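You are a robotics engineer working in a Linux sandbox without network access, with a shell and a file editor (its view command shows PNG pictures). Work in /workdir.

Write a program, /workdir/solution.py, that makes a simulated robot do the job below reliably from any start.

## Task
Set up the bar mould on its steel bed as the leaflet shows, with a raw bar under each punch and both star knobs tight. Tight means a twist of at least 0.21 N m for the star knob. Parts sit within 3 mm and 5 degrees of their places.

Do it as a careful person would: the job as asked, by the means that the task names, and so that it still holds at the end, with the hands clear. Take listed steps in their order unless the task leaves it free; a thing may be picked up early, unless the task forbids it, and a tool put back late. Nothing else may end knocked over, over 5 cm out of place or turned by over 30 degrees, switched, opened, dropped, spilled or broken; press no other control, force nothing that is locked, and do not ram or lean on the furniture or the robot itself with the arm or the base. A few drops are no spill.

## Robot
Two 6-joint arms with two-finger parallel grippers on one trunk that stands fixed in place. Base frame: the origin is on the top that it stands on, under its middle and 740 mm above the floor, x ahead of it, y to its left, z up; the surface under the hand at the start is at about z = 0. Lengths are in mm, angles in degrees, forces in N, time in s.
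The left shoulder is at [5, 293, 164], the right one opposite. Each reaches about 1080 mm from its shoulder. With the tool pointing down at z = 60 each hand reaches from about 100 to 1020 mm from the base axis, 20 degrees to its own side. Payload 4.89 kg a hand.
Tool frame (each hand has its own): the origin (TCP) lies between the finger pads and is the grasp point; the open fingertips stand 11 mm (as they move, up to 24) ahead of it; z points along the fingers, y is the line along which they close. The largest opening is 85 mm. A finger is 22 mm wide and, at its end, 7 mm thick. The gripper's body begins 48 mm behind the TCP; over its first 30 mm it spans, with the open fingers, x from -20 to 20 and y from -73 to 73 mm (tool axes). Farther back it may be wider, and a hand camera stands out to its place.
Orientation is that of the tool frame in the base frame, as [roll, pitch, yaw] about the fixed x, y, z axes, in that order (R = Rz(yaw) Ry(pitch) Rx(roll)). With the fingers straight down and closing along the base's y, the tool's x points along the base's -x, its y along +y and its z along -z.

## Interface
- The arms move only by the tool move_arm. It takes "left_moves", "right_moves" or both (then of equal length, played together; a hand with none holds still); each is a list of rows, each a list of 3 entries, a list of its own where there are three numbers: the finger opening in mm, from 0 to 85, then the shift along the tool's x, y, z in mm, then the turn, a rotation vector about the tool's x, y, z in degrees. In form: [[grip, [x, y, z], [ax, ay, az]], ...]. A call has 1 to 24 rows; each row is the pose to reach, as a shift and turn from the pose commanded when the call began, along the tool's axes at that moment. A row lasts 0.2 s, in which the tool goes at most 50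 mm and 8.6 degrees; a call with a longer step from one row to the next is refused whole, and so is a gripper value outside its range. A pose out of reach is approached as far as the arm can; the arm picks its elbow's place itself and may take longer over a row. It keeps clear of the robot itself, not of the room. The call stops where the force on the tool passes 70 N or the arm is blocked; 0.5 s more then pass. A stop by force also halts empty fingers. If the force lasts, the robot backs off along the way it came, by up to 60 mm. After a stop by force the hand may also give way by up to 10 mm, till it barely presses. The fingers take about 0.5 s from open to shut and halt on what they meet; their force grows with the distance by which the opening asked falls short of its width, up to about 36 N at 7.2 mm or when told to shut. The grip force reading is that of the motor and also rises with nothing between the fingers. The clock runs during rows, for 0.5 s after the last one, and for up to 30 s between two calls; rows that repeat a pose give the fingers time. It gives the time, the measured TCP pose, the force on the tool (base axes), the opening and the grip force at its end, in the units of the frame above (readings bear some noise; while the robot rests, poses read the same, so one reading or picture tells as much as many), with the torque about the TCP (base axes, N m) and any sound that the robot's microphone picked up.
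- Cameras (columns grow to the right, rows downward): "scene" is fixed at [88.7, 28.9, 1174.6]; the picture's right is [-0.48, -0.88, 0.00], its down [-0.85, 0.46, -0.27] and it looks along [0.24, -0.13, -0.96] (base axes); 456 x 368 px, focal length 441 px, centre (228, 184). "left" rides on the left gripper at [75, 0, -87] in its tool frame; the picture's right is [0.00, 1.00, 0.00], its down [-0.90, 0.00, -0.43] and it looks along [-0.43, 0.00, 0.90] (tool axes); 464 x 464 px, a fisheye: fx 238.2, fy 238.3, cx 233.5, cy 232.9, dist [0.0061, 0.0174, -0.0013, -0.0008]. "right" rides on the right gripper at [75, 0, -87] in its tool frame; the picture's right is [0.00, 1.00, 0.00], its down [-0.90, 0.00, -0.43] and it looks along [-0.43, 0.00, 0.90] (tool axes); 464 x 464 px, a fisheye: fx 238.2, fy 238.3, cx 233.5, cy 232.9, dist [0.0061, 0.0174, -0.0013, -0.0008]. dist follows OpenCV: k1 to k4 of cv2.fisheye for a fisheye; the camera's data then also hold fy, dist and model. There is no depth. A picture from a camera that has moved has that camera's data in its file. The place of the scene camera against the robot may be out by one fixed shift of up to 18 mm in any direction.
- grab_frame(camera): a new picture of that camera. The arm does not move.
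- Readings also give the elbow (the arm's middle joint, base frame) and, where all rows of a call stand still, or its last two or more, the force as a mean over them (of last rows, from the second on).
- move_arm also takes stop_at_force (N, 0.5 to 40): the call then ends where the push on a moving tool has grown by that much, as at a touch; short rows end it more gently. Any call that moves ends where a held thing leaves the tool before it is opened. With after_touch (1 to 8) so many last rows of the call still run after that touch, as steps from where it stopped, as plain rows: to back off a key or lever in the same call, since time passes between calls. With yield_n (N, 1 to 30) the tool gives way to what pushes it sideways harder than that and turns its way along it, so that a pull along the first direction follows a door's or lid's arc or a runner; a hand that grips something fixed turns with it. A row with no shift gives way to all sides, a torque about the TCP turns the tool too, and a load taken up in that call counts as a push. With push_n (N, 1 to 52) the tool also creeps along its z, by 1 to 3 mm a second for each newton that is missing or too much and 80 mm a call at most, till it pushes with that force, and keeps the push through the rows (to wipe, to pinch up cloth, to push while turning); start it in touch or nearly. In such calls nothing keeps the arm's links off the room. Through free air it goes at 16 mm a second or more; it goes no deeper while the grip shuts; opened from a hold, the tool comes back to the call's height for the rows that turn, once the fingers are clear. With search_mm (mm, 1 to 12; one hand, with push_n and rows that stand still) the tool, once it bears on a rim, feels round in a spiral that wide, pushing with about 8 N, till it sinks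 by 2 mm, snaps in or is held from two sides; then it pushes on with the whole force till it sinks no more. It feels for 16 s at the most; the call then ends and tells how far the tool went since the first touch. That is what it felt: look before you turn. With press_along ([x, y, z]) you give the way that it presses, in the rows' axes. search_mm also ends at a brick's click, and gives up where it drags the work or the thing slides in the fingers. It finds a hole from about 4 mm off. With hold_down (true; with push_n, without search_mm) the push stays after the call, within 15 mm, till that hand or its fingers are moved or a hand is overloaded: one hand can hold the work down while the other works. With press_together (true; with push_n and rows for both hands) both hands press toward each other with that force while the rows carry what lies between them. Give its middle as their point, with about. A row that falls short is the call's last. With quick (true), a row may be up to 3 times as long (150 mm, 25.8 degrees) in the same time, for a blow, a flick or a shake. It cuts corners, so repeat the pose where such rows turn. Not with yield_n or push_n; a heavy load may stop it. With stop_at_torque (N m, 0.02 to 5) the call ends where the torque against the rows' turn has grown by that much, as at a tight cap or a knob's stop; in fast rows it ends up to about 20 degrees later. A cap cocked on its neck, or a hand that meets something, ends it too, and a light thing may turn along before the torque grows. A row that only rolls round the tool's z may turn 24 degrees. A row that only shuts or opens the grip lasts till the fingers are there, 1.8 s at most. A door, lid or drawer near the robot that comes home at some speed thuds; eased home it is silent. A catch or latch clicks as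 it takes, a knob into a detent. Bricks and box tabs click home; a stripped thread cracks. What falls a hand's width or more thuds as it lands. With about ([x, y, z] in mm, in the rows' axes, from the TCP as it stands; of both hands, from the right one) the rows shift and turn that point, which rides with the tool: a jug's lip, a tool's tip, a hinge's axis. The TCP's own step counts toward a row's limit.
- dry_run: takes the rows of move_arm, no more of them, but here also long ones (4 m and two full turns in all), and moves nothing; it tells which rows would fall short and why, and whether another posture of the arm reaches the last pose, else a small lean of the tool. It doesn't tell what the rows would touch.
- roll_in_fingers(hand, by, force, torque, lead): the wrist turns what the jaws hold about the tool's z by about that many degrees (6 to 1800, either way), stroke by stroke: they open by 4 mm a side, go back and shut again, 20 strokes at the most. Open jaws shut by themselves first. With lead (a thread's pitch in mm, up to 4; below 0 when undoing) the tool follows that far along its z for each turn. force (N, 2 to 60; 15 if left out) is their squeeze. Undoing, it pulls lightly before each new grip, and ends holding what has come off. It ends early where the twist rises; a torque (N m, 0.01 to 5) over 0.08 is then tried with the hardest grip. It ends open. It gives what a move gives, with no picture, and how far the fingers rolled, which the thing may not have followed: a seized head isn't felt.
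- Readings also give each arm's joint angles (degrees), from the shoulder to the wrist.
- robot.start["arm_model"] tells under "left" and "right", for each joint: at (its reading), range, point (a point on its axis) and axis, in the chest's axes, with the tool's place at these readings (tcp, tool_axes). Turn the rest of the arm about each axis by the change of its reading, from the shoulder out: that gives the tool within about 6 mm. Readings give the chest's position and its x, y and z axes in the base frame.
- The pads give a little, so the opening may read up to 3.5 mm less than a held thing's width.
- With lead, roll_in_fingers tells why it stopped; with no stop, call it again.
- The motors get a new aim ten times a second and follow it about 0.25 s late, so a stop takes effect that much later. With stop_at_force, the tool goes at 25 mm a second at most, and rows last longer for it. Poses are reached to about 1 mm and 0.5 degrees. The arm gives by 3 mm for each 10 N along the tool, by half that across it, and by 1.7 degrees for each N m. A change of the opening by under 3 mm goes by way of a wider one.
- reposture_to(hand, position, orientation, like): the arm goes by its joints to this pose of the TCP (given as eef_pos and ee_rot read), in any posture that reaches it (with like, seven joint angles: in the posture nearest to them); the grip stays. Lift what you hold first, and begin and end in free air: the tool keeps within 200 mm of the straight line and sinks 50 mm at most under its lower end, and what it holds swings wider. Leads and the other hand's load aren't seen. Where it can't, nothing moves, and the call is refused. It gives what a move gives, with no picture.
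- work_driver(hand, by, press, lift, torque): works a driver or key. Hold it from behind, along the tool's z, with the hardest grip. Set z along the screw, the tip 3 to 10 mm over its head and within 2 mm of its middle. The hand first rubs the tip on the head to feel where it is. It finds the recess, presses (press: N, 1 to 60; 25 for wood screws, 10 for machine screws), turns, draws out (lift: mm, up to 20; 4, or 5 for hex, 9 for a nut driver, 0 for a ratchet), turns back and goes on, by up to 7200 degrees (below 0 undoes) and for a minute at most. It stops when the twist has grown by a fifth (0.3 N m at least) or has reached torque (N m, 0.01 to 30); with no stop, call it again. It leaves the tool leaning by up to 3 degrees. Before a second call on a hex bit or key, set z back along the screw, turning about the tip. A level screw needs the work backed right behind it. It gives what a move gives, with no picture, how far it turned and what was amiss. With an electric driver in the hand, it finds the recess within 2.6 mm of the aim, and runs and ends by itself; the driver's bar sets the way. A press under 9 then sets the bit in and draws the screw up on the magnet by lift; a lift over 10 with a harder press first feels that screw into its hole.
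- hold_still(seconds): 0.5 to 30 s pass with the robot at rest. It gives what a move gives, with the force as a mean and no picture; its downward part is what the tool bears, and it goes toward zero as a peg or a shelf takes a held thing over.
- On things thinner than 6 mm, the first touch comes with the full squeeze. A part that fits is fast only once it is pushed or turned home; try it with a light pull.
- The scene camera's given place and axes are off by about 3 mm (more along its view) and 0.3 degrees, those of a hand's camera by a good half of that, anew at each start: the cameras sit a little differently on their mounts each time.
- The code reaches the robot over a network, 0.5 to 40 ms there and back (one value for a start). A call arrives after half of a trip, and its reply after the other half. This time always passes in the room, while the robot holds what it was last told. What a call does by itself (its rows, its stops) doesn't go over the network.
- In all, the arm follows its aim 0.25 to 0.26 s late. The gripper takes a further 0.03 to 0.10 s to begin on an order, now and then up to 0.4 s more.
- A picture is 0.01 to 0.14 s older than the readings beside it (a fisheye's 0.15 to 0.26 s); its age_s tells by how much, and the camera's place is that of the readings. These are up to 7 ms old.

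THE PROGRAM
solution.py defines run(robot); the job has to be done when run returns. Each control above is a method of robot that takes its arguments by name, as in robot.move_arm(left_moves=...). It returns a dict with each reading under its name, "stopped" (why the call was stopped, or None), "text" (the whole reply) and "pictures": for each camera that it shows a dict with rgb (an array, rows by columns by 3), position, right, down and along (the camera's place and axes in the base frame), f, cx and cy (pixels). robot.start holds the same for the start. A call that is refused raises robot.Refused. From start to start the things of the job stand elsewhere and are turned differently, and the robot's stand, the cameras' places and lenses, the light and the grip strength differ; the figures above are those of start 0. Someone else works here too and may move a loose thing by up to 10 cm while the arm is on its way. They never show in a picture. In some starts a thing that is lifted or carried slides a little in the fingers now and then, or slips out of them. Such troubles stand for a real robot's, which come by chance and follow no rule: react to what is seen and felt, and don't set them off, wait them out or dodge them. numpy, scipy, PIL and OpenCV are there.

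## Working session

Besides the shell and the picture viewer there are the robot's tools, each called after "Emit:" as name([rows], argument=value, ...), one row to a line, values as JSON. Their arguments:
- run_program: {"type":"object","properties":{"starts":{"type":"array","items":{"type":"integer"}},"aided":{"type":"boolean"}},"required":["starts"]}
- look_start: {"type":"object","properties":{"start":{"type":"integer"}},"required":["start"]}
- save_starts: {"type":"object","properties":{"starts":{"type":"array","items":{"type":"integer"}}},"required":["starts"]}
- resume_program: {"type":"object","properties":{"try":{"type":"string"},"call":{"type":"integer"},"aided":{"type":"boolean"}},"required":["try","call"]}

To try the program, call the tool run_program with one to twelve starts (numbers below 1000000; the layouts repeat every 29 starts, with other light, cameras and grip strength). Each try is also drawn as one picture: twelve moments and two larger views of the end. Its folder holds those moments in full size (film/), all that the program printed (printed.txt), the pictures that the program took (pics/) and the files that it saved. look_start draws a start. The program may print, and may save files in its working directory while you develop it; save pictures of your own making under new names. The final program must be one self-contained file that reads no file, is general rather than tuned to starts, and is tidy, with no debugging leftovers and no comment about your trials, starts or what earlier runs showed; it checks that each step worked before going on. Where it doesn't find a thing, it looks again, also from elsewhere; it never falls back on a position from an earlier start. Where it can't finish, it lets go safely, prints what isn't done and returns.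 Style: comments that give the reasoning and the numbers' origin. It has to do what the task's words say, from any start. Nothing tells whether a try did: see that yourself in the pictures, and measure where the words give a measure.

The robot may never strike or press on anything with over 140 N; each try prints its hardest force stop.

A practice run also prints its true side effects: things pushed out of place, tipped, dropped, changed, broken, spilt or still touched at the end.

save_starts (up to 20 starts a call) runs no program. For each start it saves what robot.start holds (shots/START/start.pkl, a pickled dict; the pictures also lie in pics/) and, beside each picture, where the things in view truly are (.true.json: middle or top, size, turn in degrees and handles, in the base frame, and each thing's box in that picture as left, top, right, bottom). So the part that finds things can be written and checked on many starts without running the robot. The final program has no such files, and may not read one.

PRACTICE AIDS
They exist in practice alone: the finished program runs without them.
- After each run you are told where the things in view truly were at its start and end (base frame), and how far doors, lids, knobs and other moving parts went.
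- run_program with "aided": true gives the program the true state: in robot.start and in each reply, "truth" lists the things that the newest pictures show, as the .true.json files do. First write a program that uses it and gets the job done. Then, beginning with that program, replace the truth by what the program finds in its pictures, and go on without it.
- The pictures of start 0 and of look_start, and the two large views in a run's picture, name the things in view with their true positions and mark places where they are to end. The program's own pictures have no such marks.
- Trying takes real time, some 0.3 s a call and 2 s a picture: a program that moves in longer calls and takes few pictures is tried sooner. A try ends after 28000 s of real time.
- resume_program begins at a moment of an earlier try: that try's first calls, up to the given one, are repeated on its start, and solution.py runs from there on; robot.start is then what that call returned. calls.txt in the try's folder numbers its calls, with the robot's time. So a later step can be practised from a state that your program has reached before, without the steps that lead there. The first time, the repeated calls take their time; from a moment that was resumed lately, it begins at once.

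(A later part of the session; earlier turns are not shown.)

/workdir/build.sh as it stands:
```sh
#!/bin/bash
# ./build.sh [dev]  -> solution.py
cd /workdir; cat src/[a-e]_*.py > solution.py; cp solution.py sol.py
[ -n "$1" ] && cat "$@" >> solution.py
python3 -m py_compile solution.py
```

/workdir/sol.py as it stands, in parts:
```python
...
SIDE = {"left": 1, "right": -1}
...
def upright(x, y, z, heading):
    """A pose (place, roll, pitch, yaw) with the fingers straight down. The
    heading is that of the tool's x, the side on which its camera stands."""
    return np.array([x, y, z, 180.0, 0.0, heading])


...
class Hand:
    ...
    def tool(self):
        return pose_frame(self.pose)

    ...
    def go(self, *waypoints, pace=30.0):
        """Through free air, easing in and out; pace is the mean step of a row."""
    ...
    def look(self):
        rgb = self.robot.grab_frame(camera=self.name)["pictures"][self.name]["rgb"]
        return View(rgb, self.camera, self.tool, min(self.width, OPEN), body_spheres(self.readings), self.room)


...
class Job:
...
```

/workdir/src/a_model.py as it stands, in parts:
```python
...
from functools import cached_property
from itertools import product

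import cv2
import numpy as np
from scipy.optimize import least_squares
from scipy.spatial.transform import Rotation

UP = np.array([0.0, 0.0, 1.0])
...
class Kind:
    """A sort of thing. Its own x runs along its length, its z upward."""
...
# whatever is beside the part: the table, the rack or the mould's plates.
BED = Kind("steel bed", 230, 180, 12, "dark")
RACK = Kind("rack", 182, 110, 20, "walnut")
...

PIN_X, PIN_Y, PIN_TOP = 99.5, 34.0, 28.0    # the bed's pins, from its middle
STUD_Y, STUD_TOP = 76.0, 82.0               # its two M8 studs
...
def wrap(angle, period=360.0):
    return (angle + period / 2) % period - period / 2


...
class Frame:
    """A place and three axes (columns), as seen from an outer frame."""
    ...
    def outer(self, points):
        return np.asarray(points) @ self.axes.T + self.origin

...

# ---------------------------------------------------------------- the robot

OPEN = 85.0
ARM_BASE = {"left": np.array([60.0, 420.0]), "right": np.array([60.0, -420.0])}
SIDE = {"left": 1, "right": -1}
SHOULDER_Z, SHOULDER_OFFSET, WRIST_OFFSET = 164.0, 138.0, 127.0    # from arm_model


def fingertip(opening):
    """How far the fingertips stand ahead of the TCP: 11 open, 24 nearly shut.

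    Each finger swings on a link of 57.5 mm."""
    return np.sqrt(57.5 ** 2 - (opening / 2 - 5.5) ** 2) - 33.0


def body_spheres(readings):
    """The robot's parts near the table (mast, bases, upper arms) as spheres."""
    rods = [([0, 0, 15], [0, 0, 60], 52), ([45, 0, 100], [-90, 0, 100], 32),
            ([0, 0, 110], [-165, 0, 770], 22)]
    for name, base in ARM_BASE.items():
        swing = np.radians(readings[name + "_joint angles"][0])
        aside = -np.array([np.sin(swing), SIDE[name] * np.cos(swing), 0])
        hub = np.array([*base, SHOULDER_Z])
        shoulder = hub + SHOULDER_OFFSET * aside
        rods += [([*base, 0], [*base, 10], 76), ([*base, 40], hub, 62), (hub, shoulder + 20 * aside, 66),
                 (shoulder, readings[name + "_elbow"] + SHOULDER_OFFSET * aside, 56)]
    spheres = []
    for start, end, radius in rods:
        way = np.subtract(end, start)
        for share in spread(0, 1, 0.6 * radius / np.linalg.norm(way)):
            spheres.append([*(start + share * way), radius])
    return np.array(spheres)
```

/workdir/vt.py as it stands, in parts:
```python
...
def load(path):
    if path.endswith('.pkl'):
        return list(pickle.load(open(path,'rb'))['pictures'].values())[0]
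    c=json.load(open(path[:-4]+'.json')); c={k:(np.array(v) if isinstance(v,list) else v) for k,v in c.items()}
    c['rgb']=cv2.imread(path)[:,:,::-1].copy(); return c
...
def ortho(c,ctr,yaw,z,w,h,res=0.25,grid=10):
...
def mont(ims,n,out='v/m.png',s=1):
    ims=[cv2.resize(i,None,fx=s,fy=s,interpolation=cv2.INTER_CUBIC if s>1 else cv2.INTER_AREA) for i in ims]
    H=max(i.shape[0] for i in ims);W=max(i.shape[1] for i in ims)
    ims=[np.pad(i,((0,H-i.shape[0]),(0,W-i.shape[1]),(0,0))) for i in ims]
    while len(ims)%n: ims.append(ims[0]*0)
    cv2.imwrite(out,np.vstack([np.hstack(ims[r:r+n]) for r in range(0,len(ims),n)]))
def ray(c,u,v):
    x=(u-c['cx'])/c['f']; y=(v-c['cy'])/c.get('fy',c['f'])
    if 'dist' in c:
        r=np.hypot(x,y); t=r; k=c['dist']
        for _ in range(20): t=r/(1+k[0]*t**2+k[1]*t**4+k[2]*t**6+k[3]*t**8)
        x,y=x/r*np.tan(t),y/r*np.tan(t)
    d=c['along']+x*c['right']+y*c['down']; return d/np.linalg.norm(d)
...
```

View /workdir/runs/010_start0/film.png

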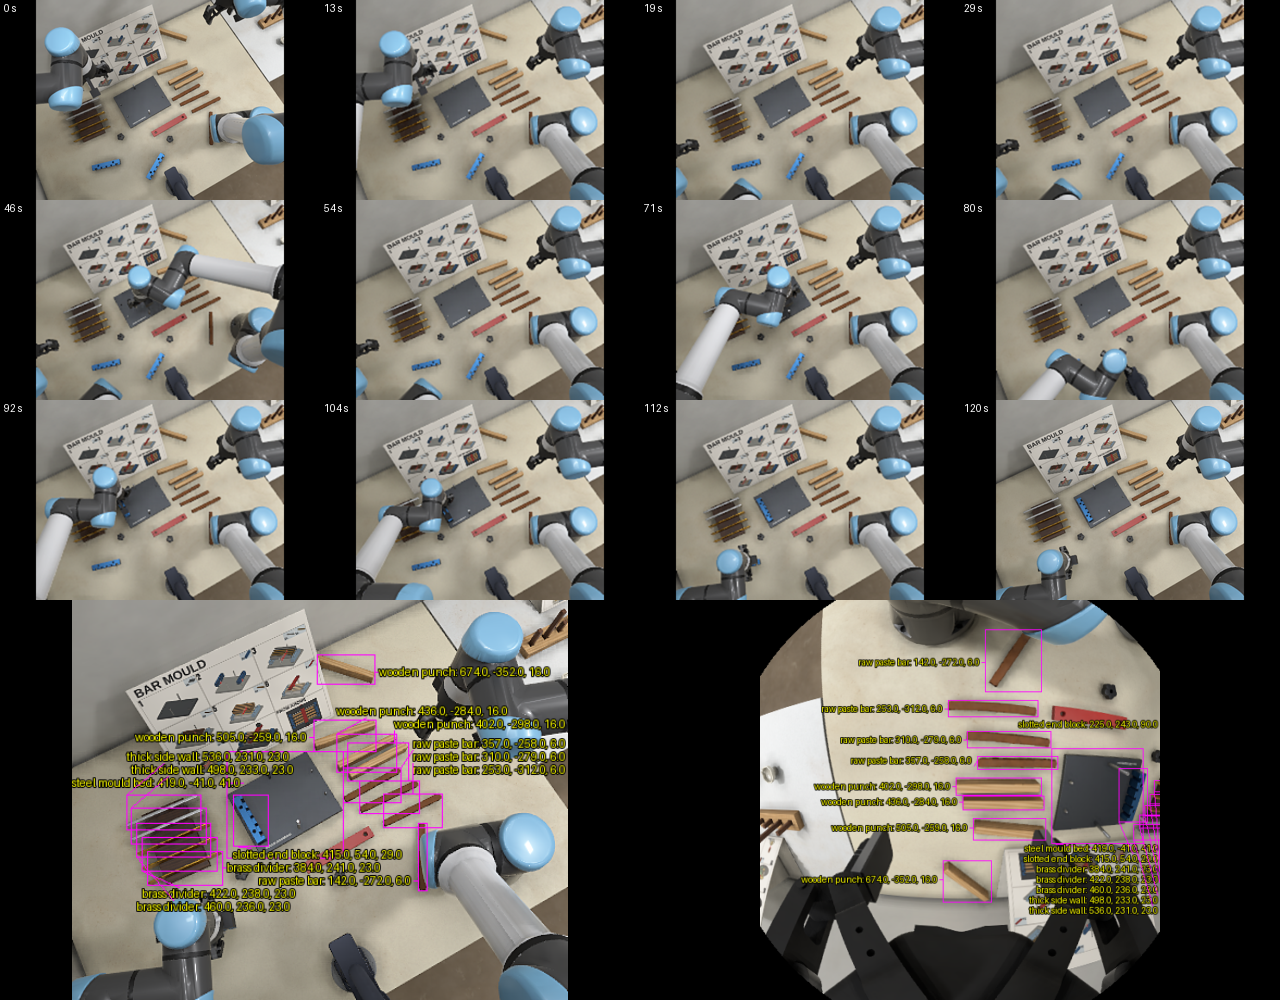

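```bash
cd /workdir && ls runs/010_start0/film runs/010_start0/pics | head -60; cat vt.py; python3 -c "
import pickle
d=pickle.load(open('shots/0/start.pkl','rb'))
import pprint; pprint.pprint(d['arm_model'])"
```

```text
runs/010_start0/film:
00_0s.png
01_13s.png
02_19s.png
03_29s.png
04_46s.png
05_54s.png
06_71s.png
07_80s.png
08_92s.png
09_104s.png
10_112s.png
11_120s.png

runs/010_start0/pics:
000_left.json
000_left.png
000_right.json
000_right.png
000_scene.json
000_scene.png
007_left.json
007_left.png
009_left.json
009_left.png
012_left.json
012_left.png
014_left.json
014_left.png
018_right.json
018_right.png
020_right.json
020_right.png
023_right.json
023_right.png
025_right.json
025_right.png
030_right.json
030_right.png
034_right.json
034_right.png
037_right.json
037_right.png
041_right.json
041_right.png
048_left.json
048_left.png
052_left.json
052_left.png
055_left.json
055_left.png
059_left.json
059_left.png
063_left.json
063_left.png
070_left.json
070_left.png
075_left.json
075_left.png
084_left.json
import cv2, numpy as np, pickle, json, glob, os
def load(path):
    if path.endswith('.pkl'):
        return list(pickle.load(open(path,'rb'))['pictures'].values())[0]
    c=json.load(open(path[:-4]+'.json')); c={k:(np.array(v) if isinstance(v,list) else v) for k,v in c.items()}
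    c['rgb']=cv2.imread(path)[:,:,::-1].copy(); return c
def proj(c,P):
    d=np.asarray(P,float)-c['position']
    x,y,z=d@c['right'],d@c['down'],d@c['along']
    if 'dist' not in c: return np.stack([c['cx']+c['f']*x/z,c['cy']+c['f']*y/z],-1)
    r=np.hypot(x,y)+1e-9; t=np.arctan2(r,z); k=c['dist']
    s=t*(1+k[0]*t**2+k[1]*t**4+k[2]*t**6+k[3]*t**8)/r
    return np.stack([c['cx']+c['f']*x*s,c['cy']+c['fy']*y*s],-1)
def ortho(c,ctr,yaw,z,w,h,res=0.25,grid=10):
    a=np.radians(yaw);u=np.array([np.cos(a),np.sin(a),0]);v=np.array([-np.sin(a),np.cos(a),0])
    X,Y=np.meshgrid(np.arange(-w/2,w/2,res),-np.arange(-h/2,h/2,res))
    P=np.array([ctr[0],ctr[1],z])+X[...,None]*u+Y[...,None]*v
    q=proj(c,P).astype(np.float32)
    im=cv2.remap(c['rgb'],q[...,0],q[...,1],cv2.INTER_CUBIC)[:,:,::-1].copy()
    if grid:
        for g in np.arange(-(w//2//grid)*grid,w/2,grid):
            x=int(round((g+w/2)/res)); cv2.line(im,(x,0),(x,8),(0,255,0)); cv2.putText(im,str(int(g)),(x-8,20),0,.35,(0,160,0))
            for g2 in np.arange(-(h//2//grid)*grid,h/2,grid):
                y=int(round((h/2-g2)/res)); cv2.circle(im,(x,y),1,(0,255,0),-1)
        for g2 in np.arange(-(h//2//grid)*grid,h/2,grid):
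            y=int(round((h/2-g2)/res)); cv2.putText(im,str(int(g2)),(0,y+4),0,.35,(0,160,0))
    return im
def mont(ims,n,out='v/m.png',s=1):
    ims=[cv2.resize(i,None,fx=s,fy=s,interpolation=cv2.INTER_CUBIC if s>1 else cv2.INTER_AREA) for i in ims]
    H=max(i.shape[0] for i in ims);W=max(i.shape[1] for i in ims)
    ims=[np.pad(i,((0,H-i.shape[0]),(0,W-i.shape[1]),(0,0))) for i in ims]
    while len(ims)%n: ims.append(ims[0]*0)
    cv2.imwrite(out,np.vstack([np.hstack(ims[r:r+n]) for r in range(0,len(ims),n)]))
def ray(c,u,v):
    x=(u-c['cx'])/c['f']; y=(v-c['cy'])/c.get('fy',c['f'])
    if 'dist' in c:
        r=np.hypot(x,y); t=r; k=c['dist']
        for _ in range(20): t=r/(1+k[0]*t**2+k[1]*t**4+k[2]*t**6+k[3]*t**8)
        x,y=x/r*np.tan(t),y/r*np.tan(t)
    d=c['along']+x*c['right']+y*c['down']; return d/np.linalg.norm(d)
def tri(obs):
    A=np.zeros((3,3));b=np.zeros(3)
    for c,u,v in obs:
        d=ray(c,u,v);M=np.eye(3)-np.outer(d,d);A+=M;b+=M@c['position']
    p=np.linalg.solve(A,b); return np.round(p,1),[np.round(proj(c,p)-(u,v),1) for c,u,v in obs]
{'left': {'at': [23.37, 0.88, 0.0, 86.87, 87.77, 90.0, 23.37],
          'axis': [[0.0, 0.0, -1.0],
                   [0.3967, 0.918, 0.0],
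                   [0.0, 0.0, 0.0],
                   [0.3967, 0.918, 0.0],
                   [-0.3967, -0.918, 0.0],
                   [0.918, -0.3967, 0.0002],
                   [-0.0002, 0.0001, 1.0]],
          'point': [[60.0, 420.0, 0.0],
                    [5.3, 293.3, 0.0],
                    [5.3, 293.3, 0.0],
                    [63.2, 411.0, 425.0],
                    [422.8, 255.6, 440.3],
                    [372.4, 139.0, 440.3],
                    [464.2, 99.3, 340.3]],
          'range': [[-170.0, 170.0],
                    [-95.0, 112.0],
                    [0.0, 0.0],
                    [2.0, 164.0],
                    [-66.0, 273.0],
                    [-170.0, 170.0],
                    [-175.0, 175.0]],
          'slides': [False, False, False, False, False, False, False],
          'tcp': [464.3, 99.3, 198.3],
          'tool_axes': [[-1.0, 0.0001, -0.0002],
                        [0.0001, 1.0, -0.0001],
                        [0.0002, -0.0001, -1.0]]},
 'right': {'at': [-20.57, -12.88, 0.0, 99.03, 86.15, 90.0, -20.57],
           'axis': [[0.0, 0.0, 1.0],
                    [0.3513, 0.9362, 0.0],
                    [0.0, 0.0, 0.0],
                    [0.3513, 0.9362, 0.0],
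                    [-0.3513, -0.9362, 0.0],
                    [-0.9362, 0.3513, 0.0001],
                    [-0.0001, 0.0, -1.0]],
           'point': [[60.0, -420.0, 0.0],
                     [108.5, -290.8, 0.0],
                     [108.5, -290.8, 0.0],
                     [-26.2, -380.2, 414.3],
                     [340.0, -517.6, 440.6],
                     [384.6, -398.7, 440.6],
                     [478.2, -433.8, 340.6]],
           'range': [[-170.0, 170.0],
                     [-95.0, 112.0],
                     [0.0, 0.0],
                     [2.0, 164.0],
                     [-66.0, 273.0],
                     [-170.0, 170.0],
                     [-175.0, 175.0]],
           'slides': [False, False, False, False, False, False, False],
           'tcp': [478.2, -433.8, 198.6],
           'tool_axes': [[-1.0, 0.0, 0.0001],
                         [0.0, 1.0, 0.0],
                         [-0.0001, 0.0, -1.0]]}}
```

```bash
cd /workdir && python3 -c "
from vt import *
ims=[cv2.imread(f) for f in ['runs/010_start0/film/11_120s.png']]+[cv2.imread(f) for f in sorted(glob.glob('runs/010_start0/pics/*left.png'))[-5:]]
mont(ims,3)"
```

```text
(no output)
```

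View /workdir/v/m.png

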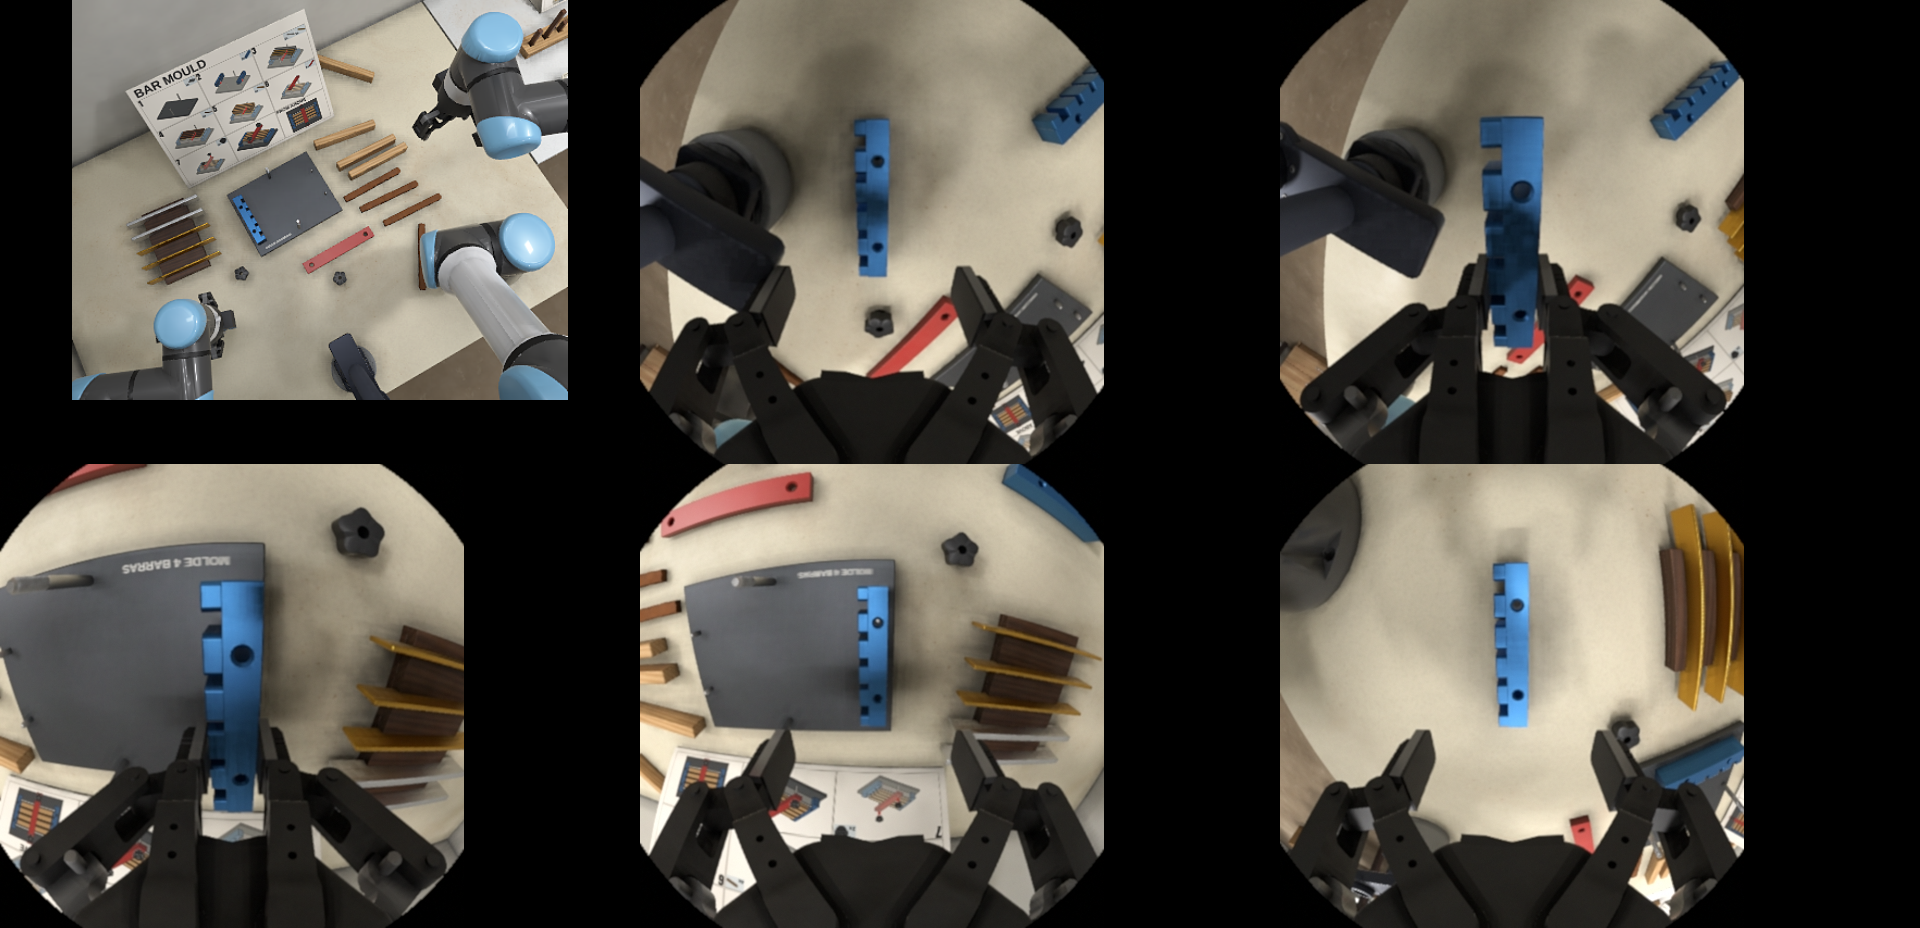

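```bash
cd /workdir && cat > x1.py <<'E'

def run(robot):
    r=robot.start
    print(r['text'][:1200])
    robot.start['pictures']={n:robot.grab_frame(camera=n)['pictures'][n] for n in SIDE}
    job=Job(robot)
    h=job.hands[1]
    p=upright(330,-200,480,270); 
    h.go(p)
    q=p.copy(); q[4]=55
    h.go(q); print(h.tool.axes); h.look()
    q[5]=300
    h.go(q); h.look()
E
./build.sh dev.py x1.py
```

```text
(no output)
```

Emit:
resume_program(try="010_start0", call=77)

```text
start 0: the program ran to its end; ended at 129 s after 7 calls; force stops 0; side effects: mould end2 is still touched; picture: runs/011_start0/film.png
truly, at the start (base frame, mm): steel mould bed middle [419.0, -41.0, 41.0], turned -88.0 degrees; slotted end block middle [113.0, 47.0, 15.0], turned 30.0 degrees; slotted end block middle [225.0, 243.0, 15.0], turned -15.0 degrees; brass divider middle [384.0, 241.0, 23.0], turned -94.0 degrees; brass divider middle [422.0, 238.0, 23.0], turned -94.0 degrees; brass divider middle [460.0, 236.0, 23.0], turned -94.0 degrees; thick side wall middle [498.0, 233.0, 23.0], turned -94.0 degrees; thick side wall middle [536.0, 231.0, 23.0], turned -94.0 degrees; raw paste bar middle [142.0, -272.0, 6.0], turned -31.0 degrees; wooden punch middle [402.0, -298.0, 16.0], turned -89.0 degrees; raw paste bar middle [253.0, -312.0, 6.0], turned 88.0 degrees; wooden punch middle [436.0, -284.0, 16.0], turned -90.0 degrees; raw paste bar middle [310.0, -279.0, 6.0], turned 87.0 degrees; wooden punch middle [505.0, -259.0, 16.0], turned -97.0 degrees; raw paste bar middle [357.0, -258.0, 6.0], turned 91.0 degrees; wooden punch middle [674.0, -352.0, 16.0], turned 42.0 degrees
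truly, at the end (base frame, mm): steel mould bed middle [419.0, -41.0, 41.0], turned -88.0 degrees; slotted end block middle [415.0, 54.0, 29.0], turned 92.0 degrees; slotted end block middle [225.0, 243.0, 91.0], turned -15.0 degrees; brass divider middle [384.0, 241.0, 23.0], turned -94.0 degrees; brass divider middle [422.0, 238.0, 23.0], turned -94.0 degrees; brass divider middle [460.0, 236.0, 23.0], turned -94.0 degrees; thick side wall middle [498.0, 233.0, 23.0], turned -94.0 degrees; thick side wall middle [536.0, 231.0, 23.0], turned -94.0 degrees; raw paste bar middle [142.0, -272.0, 6.0], turned -31.0 degrees; wooden punch middle [402.0, -298.0, 16.0], turned -89.0 degrees; raw paste bar middle [253.0, -312.0, 6.0], turned 88.0 degrees; wooden punch middle [436.0, -284.0, 16.0], turned -90.0 degrees; raw paste bar middle [310.0, -279.0, 6.0], turned 87.0 degrees; wooden punch middle [505.0, -259.0, 16.0], turned -97.0 degrees; raw paste bar middle [357.0, -258.0, 6.0], turned 91.0 degrees; wooden punch middle [674.0, -352.0, 16.0], turned 42.0 degrees
clock: 119.7
left_eef_pos: [216.8, 214.1, 109.7]
left_ee_rot: [179.9, 0.0, 74.9]
left_force: [0.2, -0.5, -1.4]
left_moment: [-0.07, 0.03, 0.01]
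left_width: 24.1
left_grip_force: 35.6
left_joint angles: [21.5, -33.3, 0.0, 148.6, 115.4, 90.0, -83.7]
left_elbow: [-158.6, 497.2, 520.5]
right_eef_pos: [330.3, -370.0, 300.5]
right_ee_rot: [179.9, 0.1, -179.8]
right_force: [-0.6, -0.6, -0.6]
right_moment: [-0.02, -0.02, -0.01]
right_width: 85.2
right_grip_force: 0.0
right_joint angles: [-18.8, -36.2, 0.0, 121.0, 84.9, 89.9, -19.0]
right_elbow: [-175.9, -331.0, 506.0]
left joints allow a turn about the tool's z of: [90.0, -250.0]
the left forearm leant on something, up to 46 N
chest position: [0.1, 0.1, 164.0]
chest axes: [[1.0, 0.0, 0.0], [0.0, 1.0, 0.0001], [0.0, -0.0001, 1.0]]
stops so far: 1
stopped in row 4 (left hand): the arm was blocked; the commanded pose is now the measured one
[[-0.   -1.    0.  ]
 [-0.58  0.    0.82]
 [-0.82 -0.   -0.58]]
```

```bash
cd /workdir && python3 -c "
from vt import *
ims=[cv2.imread(f) for f in sorted(glob.glob('runs/011_start0/pics/*right.png'))[-2:]]
mont(ims,2,s=1.6)"
```

```text
(no output)
```

View /workdir/v/m.png

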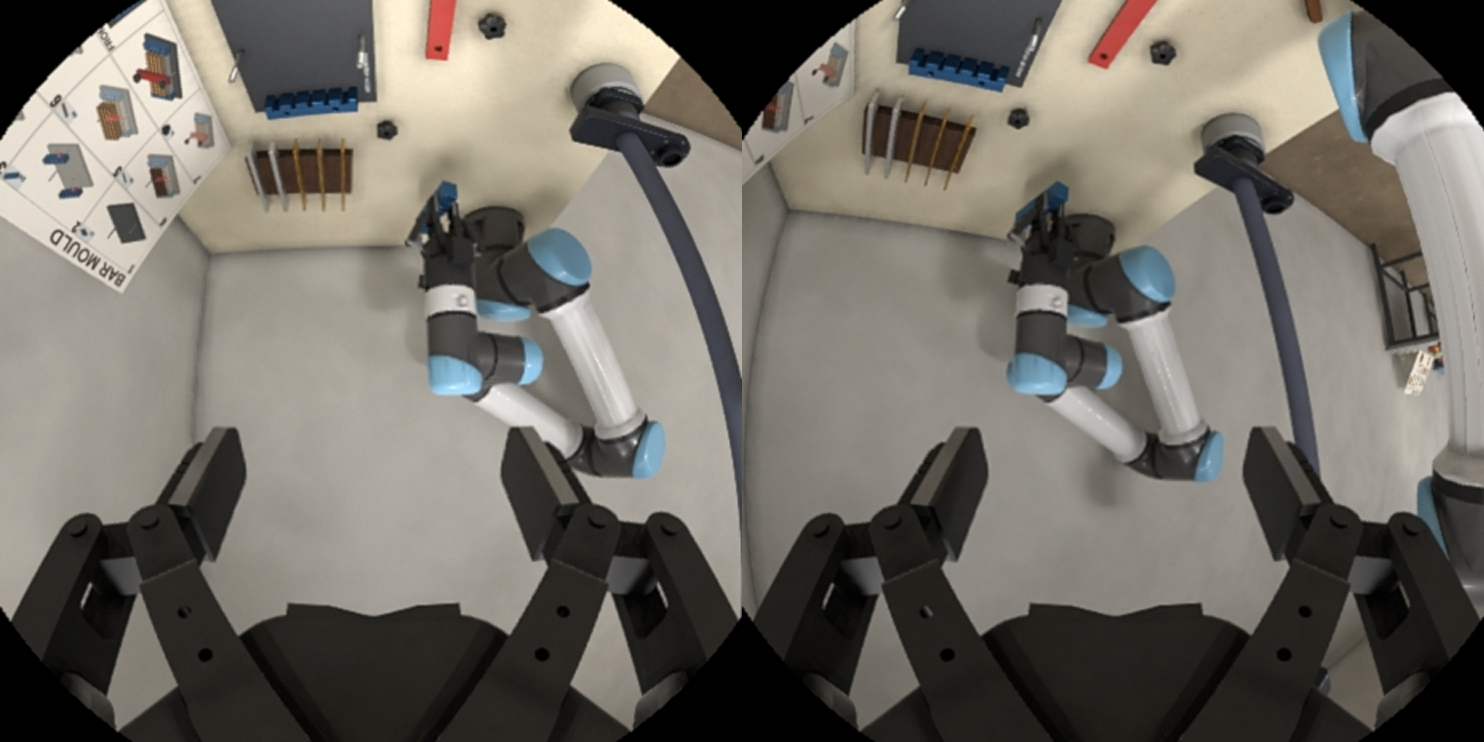

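```bash
cd /workdir && python3 -c "
from vt import *
f=sorted(glob.glob('runs/011_start0/pics/*right.png'))[-2]
c=load(f)
for u,v in [(211,254),(300,249),(390,247),(232,148),(557,226)]:
    d=ray(c,u/1.6,v/1.6); print(c['position']-d*c['position'][2]/d[2])
ims=[]
for i in range(29):
    c=load(glob.glob(f'shots/{i}/pics/*scene.png')[0])
    im=ortho(c,(400,100),90,0,1200,900,res=4,grid=0)
    for y in (420,500,550,600,0): cv2.line(im,(int((y-100+600)/4),200),(int((y-100+600)/4),225),(0,0,255))
    cv2.putText(im,str(i),(5,20),0,.6,(0,0,255),2)
    ims.append(im)
mont(ims,6)
"; cat lay.py
```

```text
[764.48329146 543.26746323   0.        ]
[518.58720067 547.42345969   0.        ]
[289.32096528 544.13568504   0.        ]
[571.06784289 158.09571086   0.        ]
[-96.47624566 394.37637808   0.        ]
import json,pickle,numpy as np,cv2
def things(i):
    out=[]
    for c in ['scene','left','right']:
        for t in json.load(open(f'shots/{i}/pics/000_{c}.true.json'))['things']:
            if not any(o['name']==t['name'] and o['centre']==t['centre'] for o in out): out.append(t)
    return out
if __name__=='__main__':
  import collections
  tiles=[]
  sizes=collections.defaultdict(set)
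  for i in range(29):
    T=things(i)
    d=pickle.load(open(f'shots/{i}/start.pkl','rb'))
    print(i, dict(collections.Counter(t['name'].split()[-1] for t in T)), [ (t['centre'],t['yaw']) for t in T if 'bed' in t['name']], d['left_eef_pos'],d['right_eef_pos'], d['chest position'])
    im=np.full((300,380,3),255,np.uint8)
    P=lambda x,y:(int(190-y/3.2),int(270-x/3.2))
    for t in T:
        sizes[t['name']].add(tuple(t['size'])+tuple(t['foot_top_z']))
        a=np.radians(t['yaw']);u=np.array([np.cos(a),np.sin(a)]);v=np.array([-u[1],u[0]])
        c=np.array(t['centre'][:2]);s=t['size']
        pts=np.array([P(*(c+u*s[0]/2*k+v*s[1]/2*l)) for k,l in[(1,1),(1,-1),(-1,-1),(-1,1)]])
        col={'bed':(80,80,80),'block':(255,0,0),'divider':(0,200,255),'wall':(150,150,150),'bar':(0,50,120),'punch':(100,160,220)}.get(t['name'].split()[-1],(0,0,255))
        cv2.fillPoly(im,[pts],col)
    for y in(420,-420): cv2.circle(im,P(60,y),int(75/3.2),(0,0,0),1)
    cv2.circle(im,P(0,0),3,(0,0,0),1)
    cv2.putText(im,str(i),(5,20),0,.6,(0,0,0));cv2.rectangle(im,(0,0),(379,299),(0,0,0))
    tiles.append(im)
  tiles.append(tiles[0]*0)
  cv2.imwrite('v/lay.png',np.vstack([np.hstack(tiles[r*5:r*5+5]) for r in range(6)]))
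  for k,v in sizes.items(): print(k,v)
```

View /workdir/v/m.png

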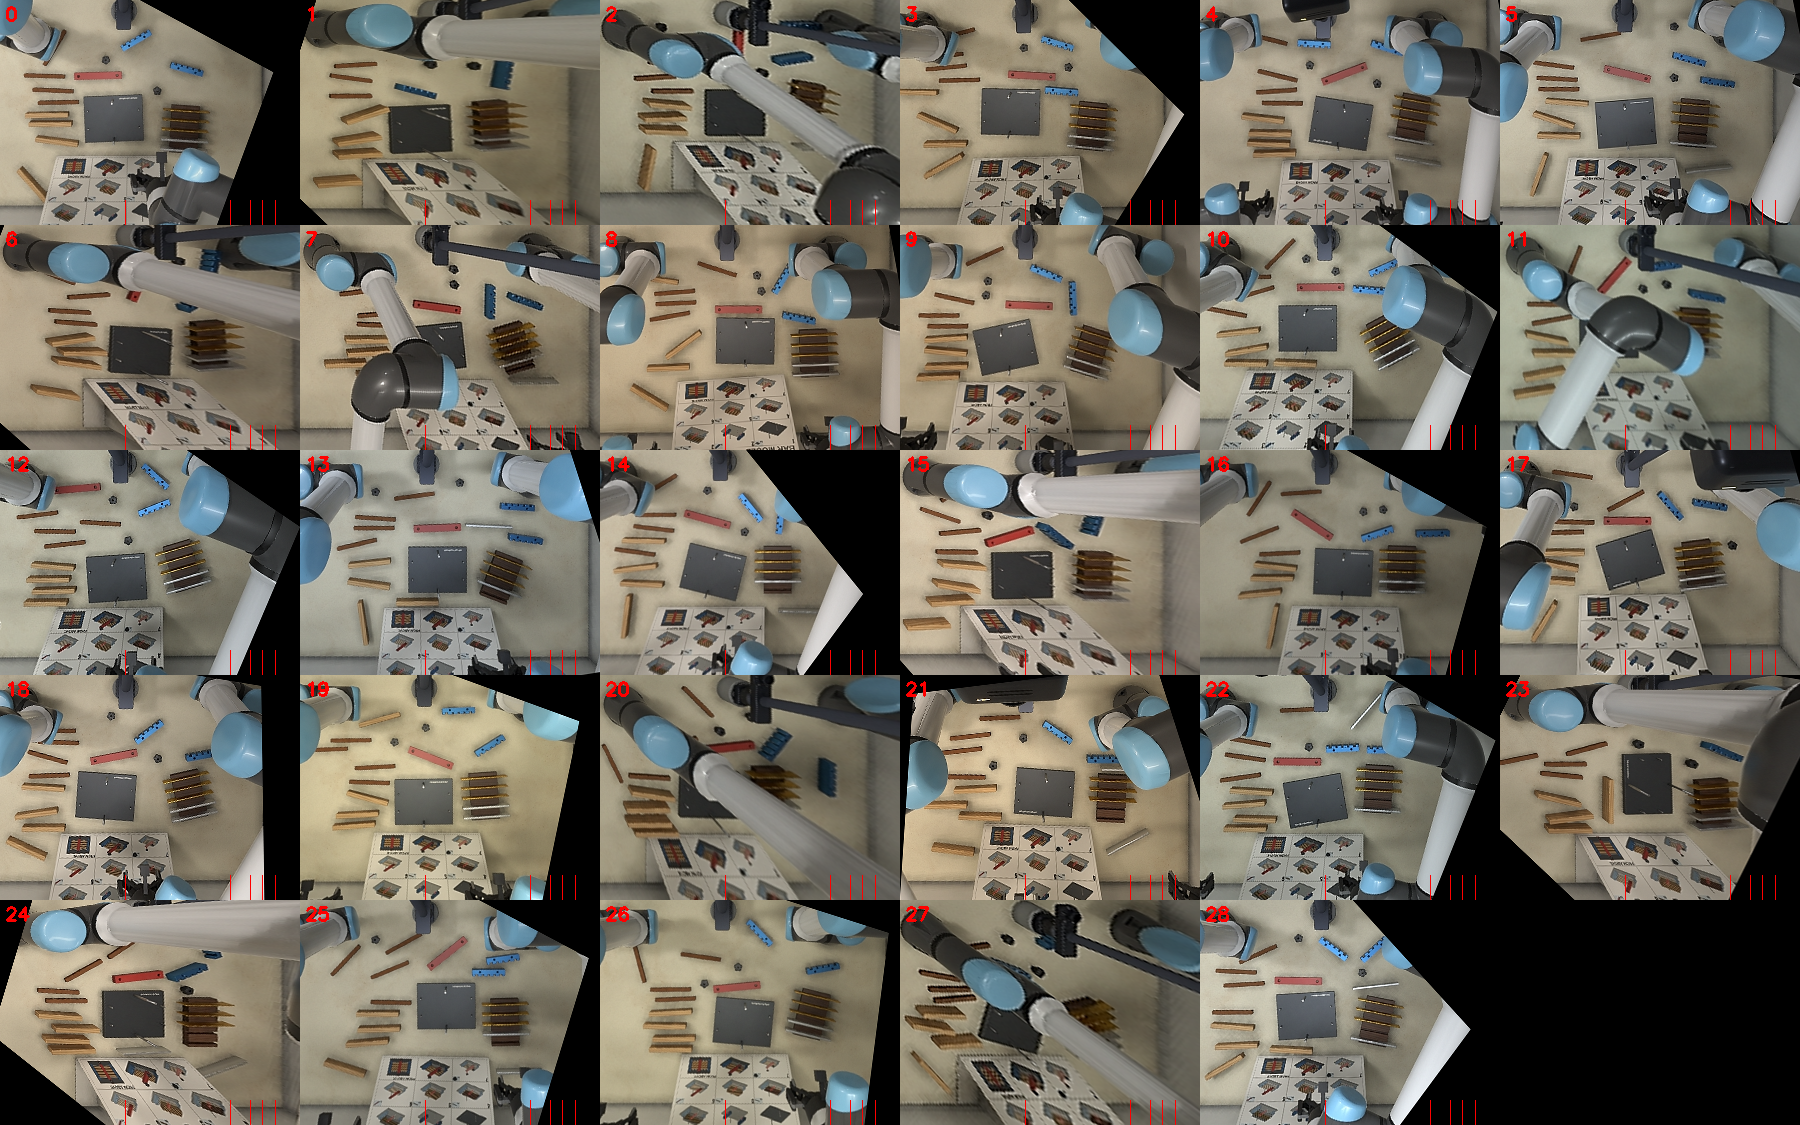

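```bash
cd /workdir && python3 - <<'E'
s=open('src/a_model.py').read()
s=s.replace('BED = Kind("steel bed", 230, 180, 12, "dark")','BED = Kind("steel bed", 230, 180, 14, "dark")')
s=s.replace('PIN_X, PIN_Y, PIN_TOP = 99.5, 34.0, 28.0','PIN_X, PIN_Y, PIN_TOP = 99.5, 34.0, 30.0')
s=s[:s.index("# ---------------------------------------------------------------- the robot")]+'''# ---------------------------------------------------------------- the robot

OPEN = 85.0
SIDE = {"left": 1, "right": -1}
# The arms' measures, from robot.start["arm_model"].
HUB = np.array([60.0, 420.0, 164.0])
UPPER_ARM, FOREARM, WRIST_ASIDE, WRIST_AHEAD, WRIST_TO_TCP = 425.0, 392.0, 127.0, 100.0, 242.0


def fingertip(opening):
    """How far the fingertips stand ahead of the TCP: 11 open, 24 nearly shut.

    Each finger swings on a link of 57.5 mm."""
    return np.sqrt(57.5 ** 2 - (opening / 2 - 5.5) ** 2) - 33.0


def as_spheres(*rods):
    """Rods (start, end, radius) as rows of spheres (x, y, z, radius)."""
    return np.vstack([np.linspace([*start, radius], [*end, radius], 2 + int(1.5 * dist(start, end) / radius))
                      for start, end, radius in rods])


MAST = as_spheres(([0, 0, 15], [0, 0, 60], 52), ([45, 0, 100], [-90, 0, 100], 32), ([0, 0, 110], [-165, 0, 770], 22))


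def sphere_gap(these, those):
    return (cdist(these[:, :3], those[:, :3]) - these[:, 3:] - those[:, 3]).min()


class Posture:
    """Where an arm's links are for a given tool frame, with its elbow up."""

    def __init__(self, side, tool):
        self.tool, self.hub, self.wrist = tool, HUB * [1, side, 1], tool.outer([0, 0, -WRIST_TO_TCP])
        x, y, _ = self.wrist - self.hub
        swing = np.arctan2(-side * y, x) - np.arcsin(min(WRIST_ASIDE / np.hypot(x, y), 1))
        ahead = np.array([np.cos(swing), -side * np.sin(swing), 0])
        self.aside = -np.array([np.sin(swing), side * np.cos(swing), 0])
        axis = side * np.cross(self.aside, tool.axes[:, 2])
        self.bend = self.wrist - WRIST_AHEAD * axis / np.linalg.norm(axis)
        self.cuff = self.bend - WRIST_ASIDE * self.aside
        way, span = self.cuff - self.hub, dist(self.cuff, self.hub)
        lean = np.arctan2(way @ ahead, way[2]) - np.arccos(
            min((UPPER_ARM ** 2 + span ** 2 - FOREARM ** 2) / (2 * UPPER_ARM * span), 1))
        self.elbow = self.hub + UPPER_ARM * (np.sin(lean) * ahead + np.cos(lean) * UP)
        self.neutral = 180 - side * np.degrees(swing)    # the heading with the last joint in mid range
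        self.twist = wrap(tool.yaw - self.neutral)
        self.in_range = 140 < span < UPPER_ARM + FOREARM - 15 and abs(self.twist) < 168

    @cached_property
    def upper(self):
        """Spheres round the arm's foot, shoulder and upper arm."""
        foot, shoulder, elbow = self.hub * [1, 1, 0], self.hub + 138 * self.aside, self.elbow + 138 * self.aside
        return as_spheres((foot, foot + 10 * UP, 76), (foot + 40 * UP, self.hub + 20 * UP, 62),
                          (self.hub, shoulder + 20 * self.aside, 66), (shoulder, elbow, 54))

    @cached_property
    def middle(self):
        """Spheres round the elbow and the forearm."""
        return as_spheres((self.elbow, self.elbow + 155 * self.aside, 60), (self.elbow, self.cuff, 40))

    @cached_property
    def lower(self):
        """Spheres round the wrist, the gripper and its camera."""
        cap, palm, camera, *knuckles = self.tool.outer(
            [[0, 0, -260], [0, 0, -20], [75, 0, -100], [0, -45, -65], [0, 45, -65]])
        return as_spheres((self.cuff - 10 * self.aside, self.bend, 48), (self.bend, self.wrist, 52),
                          (cap, self.tool.outer([0, 0, -90]), 46), (palm, camera, 26), (*knuckles, 30))

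    @cached_property
    def spheres(self):
        return np.vstack([self.upper, self.middle, self.lower])


'''
s=s.replace("from itertools import product\n","from itertools import product\nfrom math import dist\n").replace("from scipy.spatial.transform","from scipy.spatial.distance import cdist\nfrom scipy.spatial.transform")
open('src/a_model.py','w').write(s)
E
cat > t3.py <<'E'
import pickle
exec(open('src/a_model.py').read())
for i in range(29):
    d=pickle.load(open(f'shots/{i}/start.pkl','rb'))
    o=[]
    for n,s in SIDE.items():
        t=Frame(np.array(d[n+'_eef_pos']),Rotation.from_euler('xyz',d[n+'_ee_rot'],degrees=True).as_matrix())
        p=Posture(s,t); o+=[np.round(d[n+'_eef_pos']),round(d[n+'_ee_rot'][2]),np.abs(p.elbow-d[n+'_elbow']).max().round(),round(p.twist),d[n+'_joint angles'][6]]
    print(i,*o,np.round(d['pictures']['scene']['position']))
E
python3 t3.py
```

```text
0 [464.  99. 362.] 180 6.0 24 23.4 [ 478. -434.  363.] 180 7.0 20 -20.6 [  89.   29. 1175.]
1 [596.  99. 271.] 180 7.0 19 18.5 [ 581. -406.  348.] 180 7.0 13 -13.3 [  94. -902.  668.]
2 [626. 268. 290.] 180 7.0 3 1.8 [ 653. -282.  272.] 180 6.0 -1 0.4 [ -614. -1681.  1353.]
3 [550. 109. 299.] 180 5.0 20 19.1 [ 534. -453.  326.] -180 7.0 20 -20.4 [  61.   87. 1092.]
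4 [552. 234. 301.] 180 6.0 7 6.0 [ 517. -218.  311.] 180 7.0 -9 8.3 [-158.   31. 1457.]
5 [548. 123. 295.] -180 7.0 18 17.8 [ 676. -349.  274.] 180 4.0 5 -5.8 [  74.  -34. 1158.]
6 [530. 183. 343.] -180 4.0 13 12.0 [ 614. -328.  358.] -180 7.0 4 -4.3 [  -76. -1117.   846.]
7 [524. 200. 337.] -180 3.0 11 10.2 [ 673. -312.  273.] -180 5.0 2 -2.4 [-476. -760. 1549.]
8 [591. 297. 291.] 180 9.0 0 -1.2 [ 653. -282.  272.] -180 6.0 -1 0.4 [-6.500e+01 -1.000e+00  1.481e+03]
9 [627.  78. 270.] 180 6.0 20 19.4 [ 524. -321.  327.] 180 9.0 3 -4.3 [ -25.  -37. 1128.]
10 [559.  52. 306.] 180 5.0 25 23.9 [ 568. -555.  308.] 180 5.0 29 -29.6 [ -43.  120. 1180.]
11 [558.  59. 270.] 180 5.0 24 23.3 [ 452. -497.  343.] 180 9.0 30 -30.6 [-564. -876. 1537.]
12 [556.  72. 321.] 180 4.0 23 22.3 [ 481. -384.  276.] -180 8.0 13 -13.5 [  42.  144. 1055.]
13 [535. 168. 341.] -180 5.0 14 13.5 [ 653. -282.  272.] 180 7.0 -1 0.4 [  20.  -37. 1078.]
14 [553.  92. 312.] -180 6.0 21 20.6 [ 610. -513.  329.] -180 7.0 23 -23.5 [  38.  165. 1159.]
15 [605. 167. 280.] 180 2.0 13 12.0 [ 477. -387.  287.] 180 8.0 13 -14.1 [ -29. -925.  699.]
16 [523. 204. 355.] 180 8.0 11 9.8 [ 633. -267.  316.] 180 6.0 -3 1.9 [  -4.  120. 1110.]
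17 [545. 132. 338.] -180 6.0 18 17.0 [ 647. -425.  327.] 180 6.0 13 -13.7 [-148. -144. 1146.]
18 [560.  41. 269.] 180 5.0 25 24.8 [ 535. -468.  367.] 180 8.0 21 -22.1 [ -18.  -26. 1132.]
19 [591. 179. 319.] -180 7.0 12 11.1 [ 632. -306.  275.] 180 7.0 1 -2.0 [ 129.   -7. 1077.]
20 [388.  -4. 356.] -180 4.0 39 37.8 [ 504. -559.  320.] -180 7.0 33 -34.1 [-309. -796.  731.]
21 [497. 467. 320.] -180 10.0 -23 -23.9 [561.  -9. 323.] 180 3.0 -28 27.4 [-126.   24. 1138.]
22 [539. 156. 323.] 180 5.0 15 14.6 [ 582. -383.  264.] 180 7.0 10 -10.7 [ -99.  155. 1428.]
23 [494. 266. 301.] -180 9.0 4 2.7 [ 509. -235.  297.] -180 7.0 -7 6.4 [ -36. -780.  770.]
24 [586. 237. 338.] 180 8.0 6 5.2 [ 518. -216.  293.] -180 6.0 -9 8.5 [  20. -749.  712.]
25 [475. 298. 312.] 180 8.0 -1 -1.7 [ 567. -199.  351.] -180 8.0 -10 9.6 [ -48.  123. 1170.]
26 [499. 257. 317.] 180 7.0 5 3.7 [ 576. -283.  321.] 180 7.0 -1 0.3 [  35.   50. 1089.]
27 [466.  90. 359.] 180 6.0 25 24.2 [ 556. -524.  278.] -180 11.0 26 -27.1 [ -898. -1689.  1078.]
28 [560.  27. 310.] 180 3.0 27 26.0 [ 553. -446.  327.] 180 8.0 18 -18.8 [  90.   78. 1150.]
```

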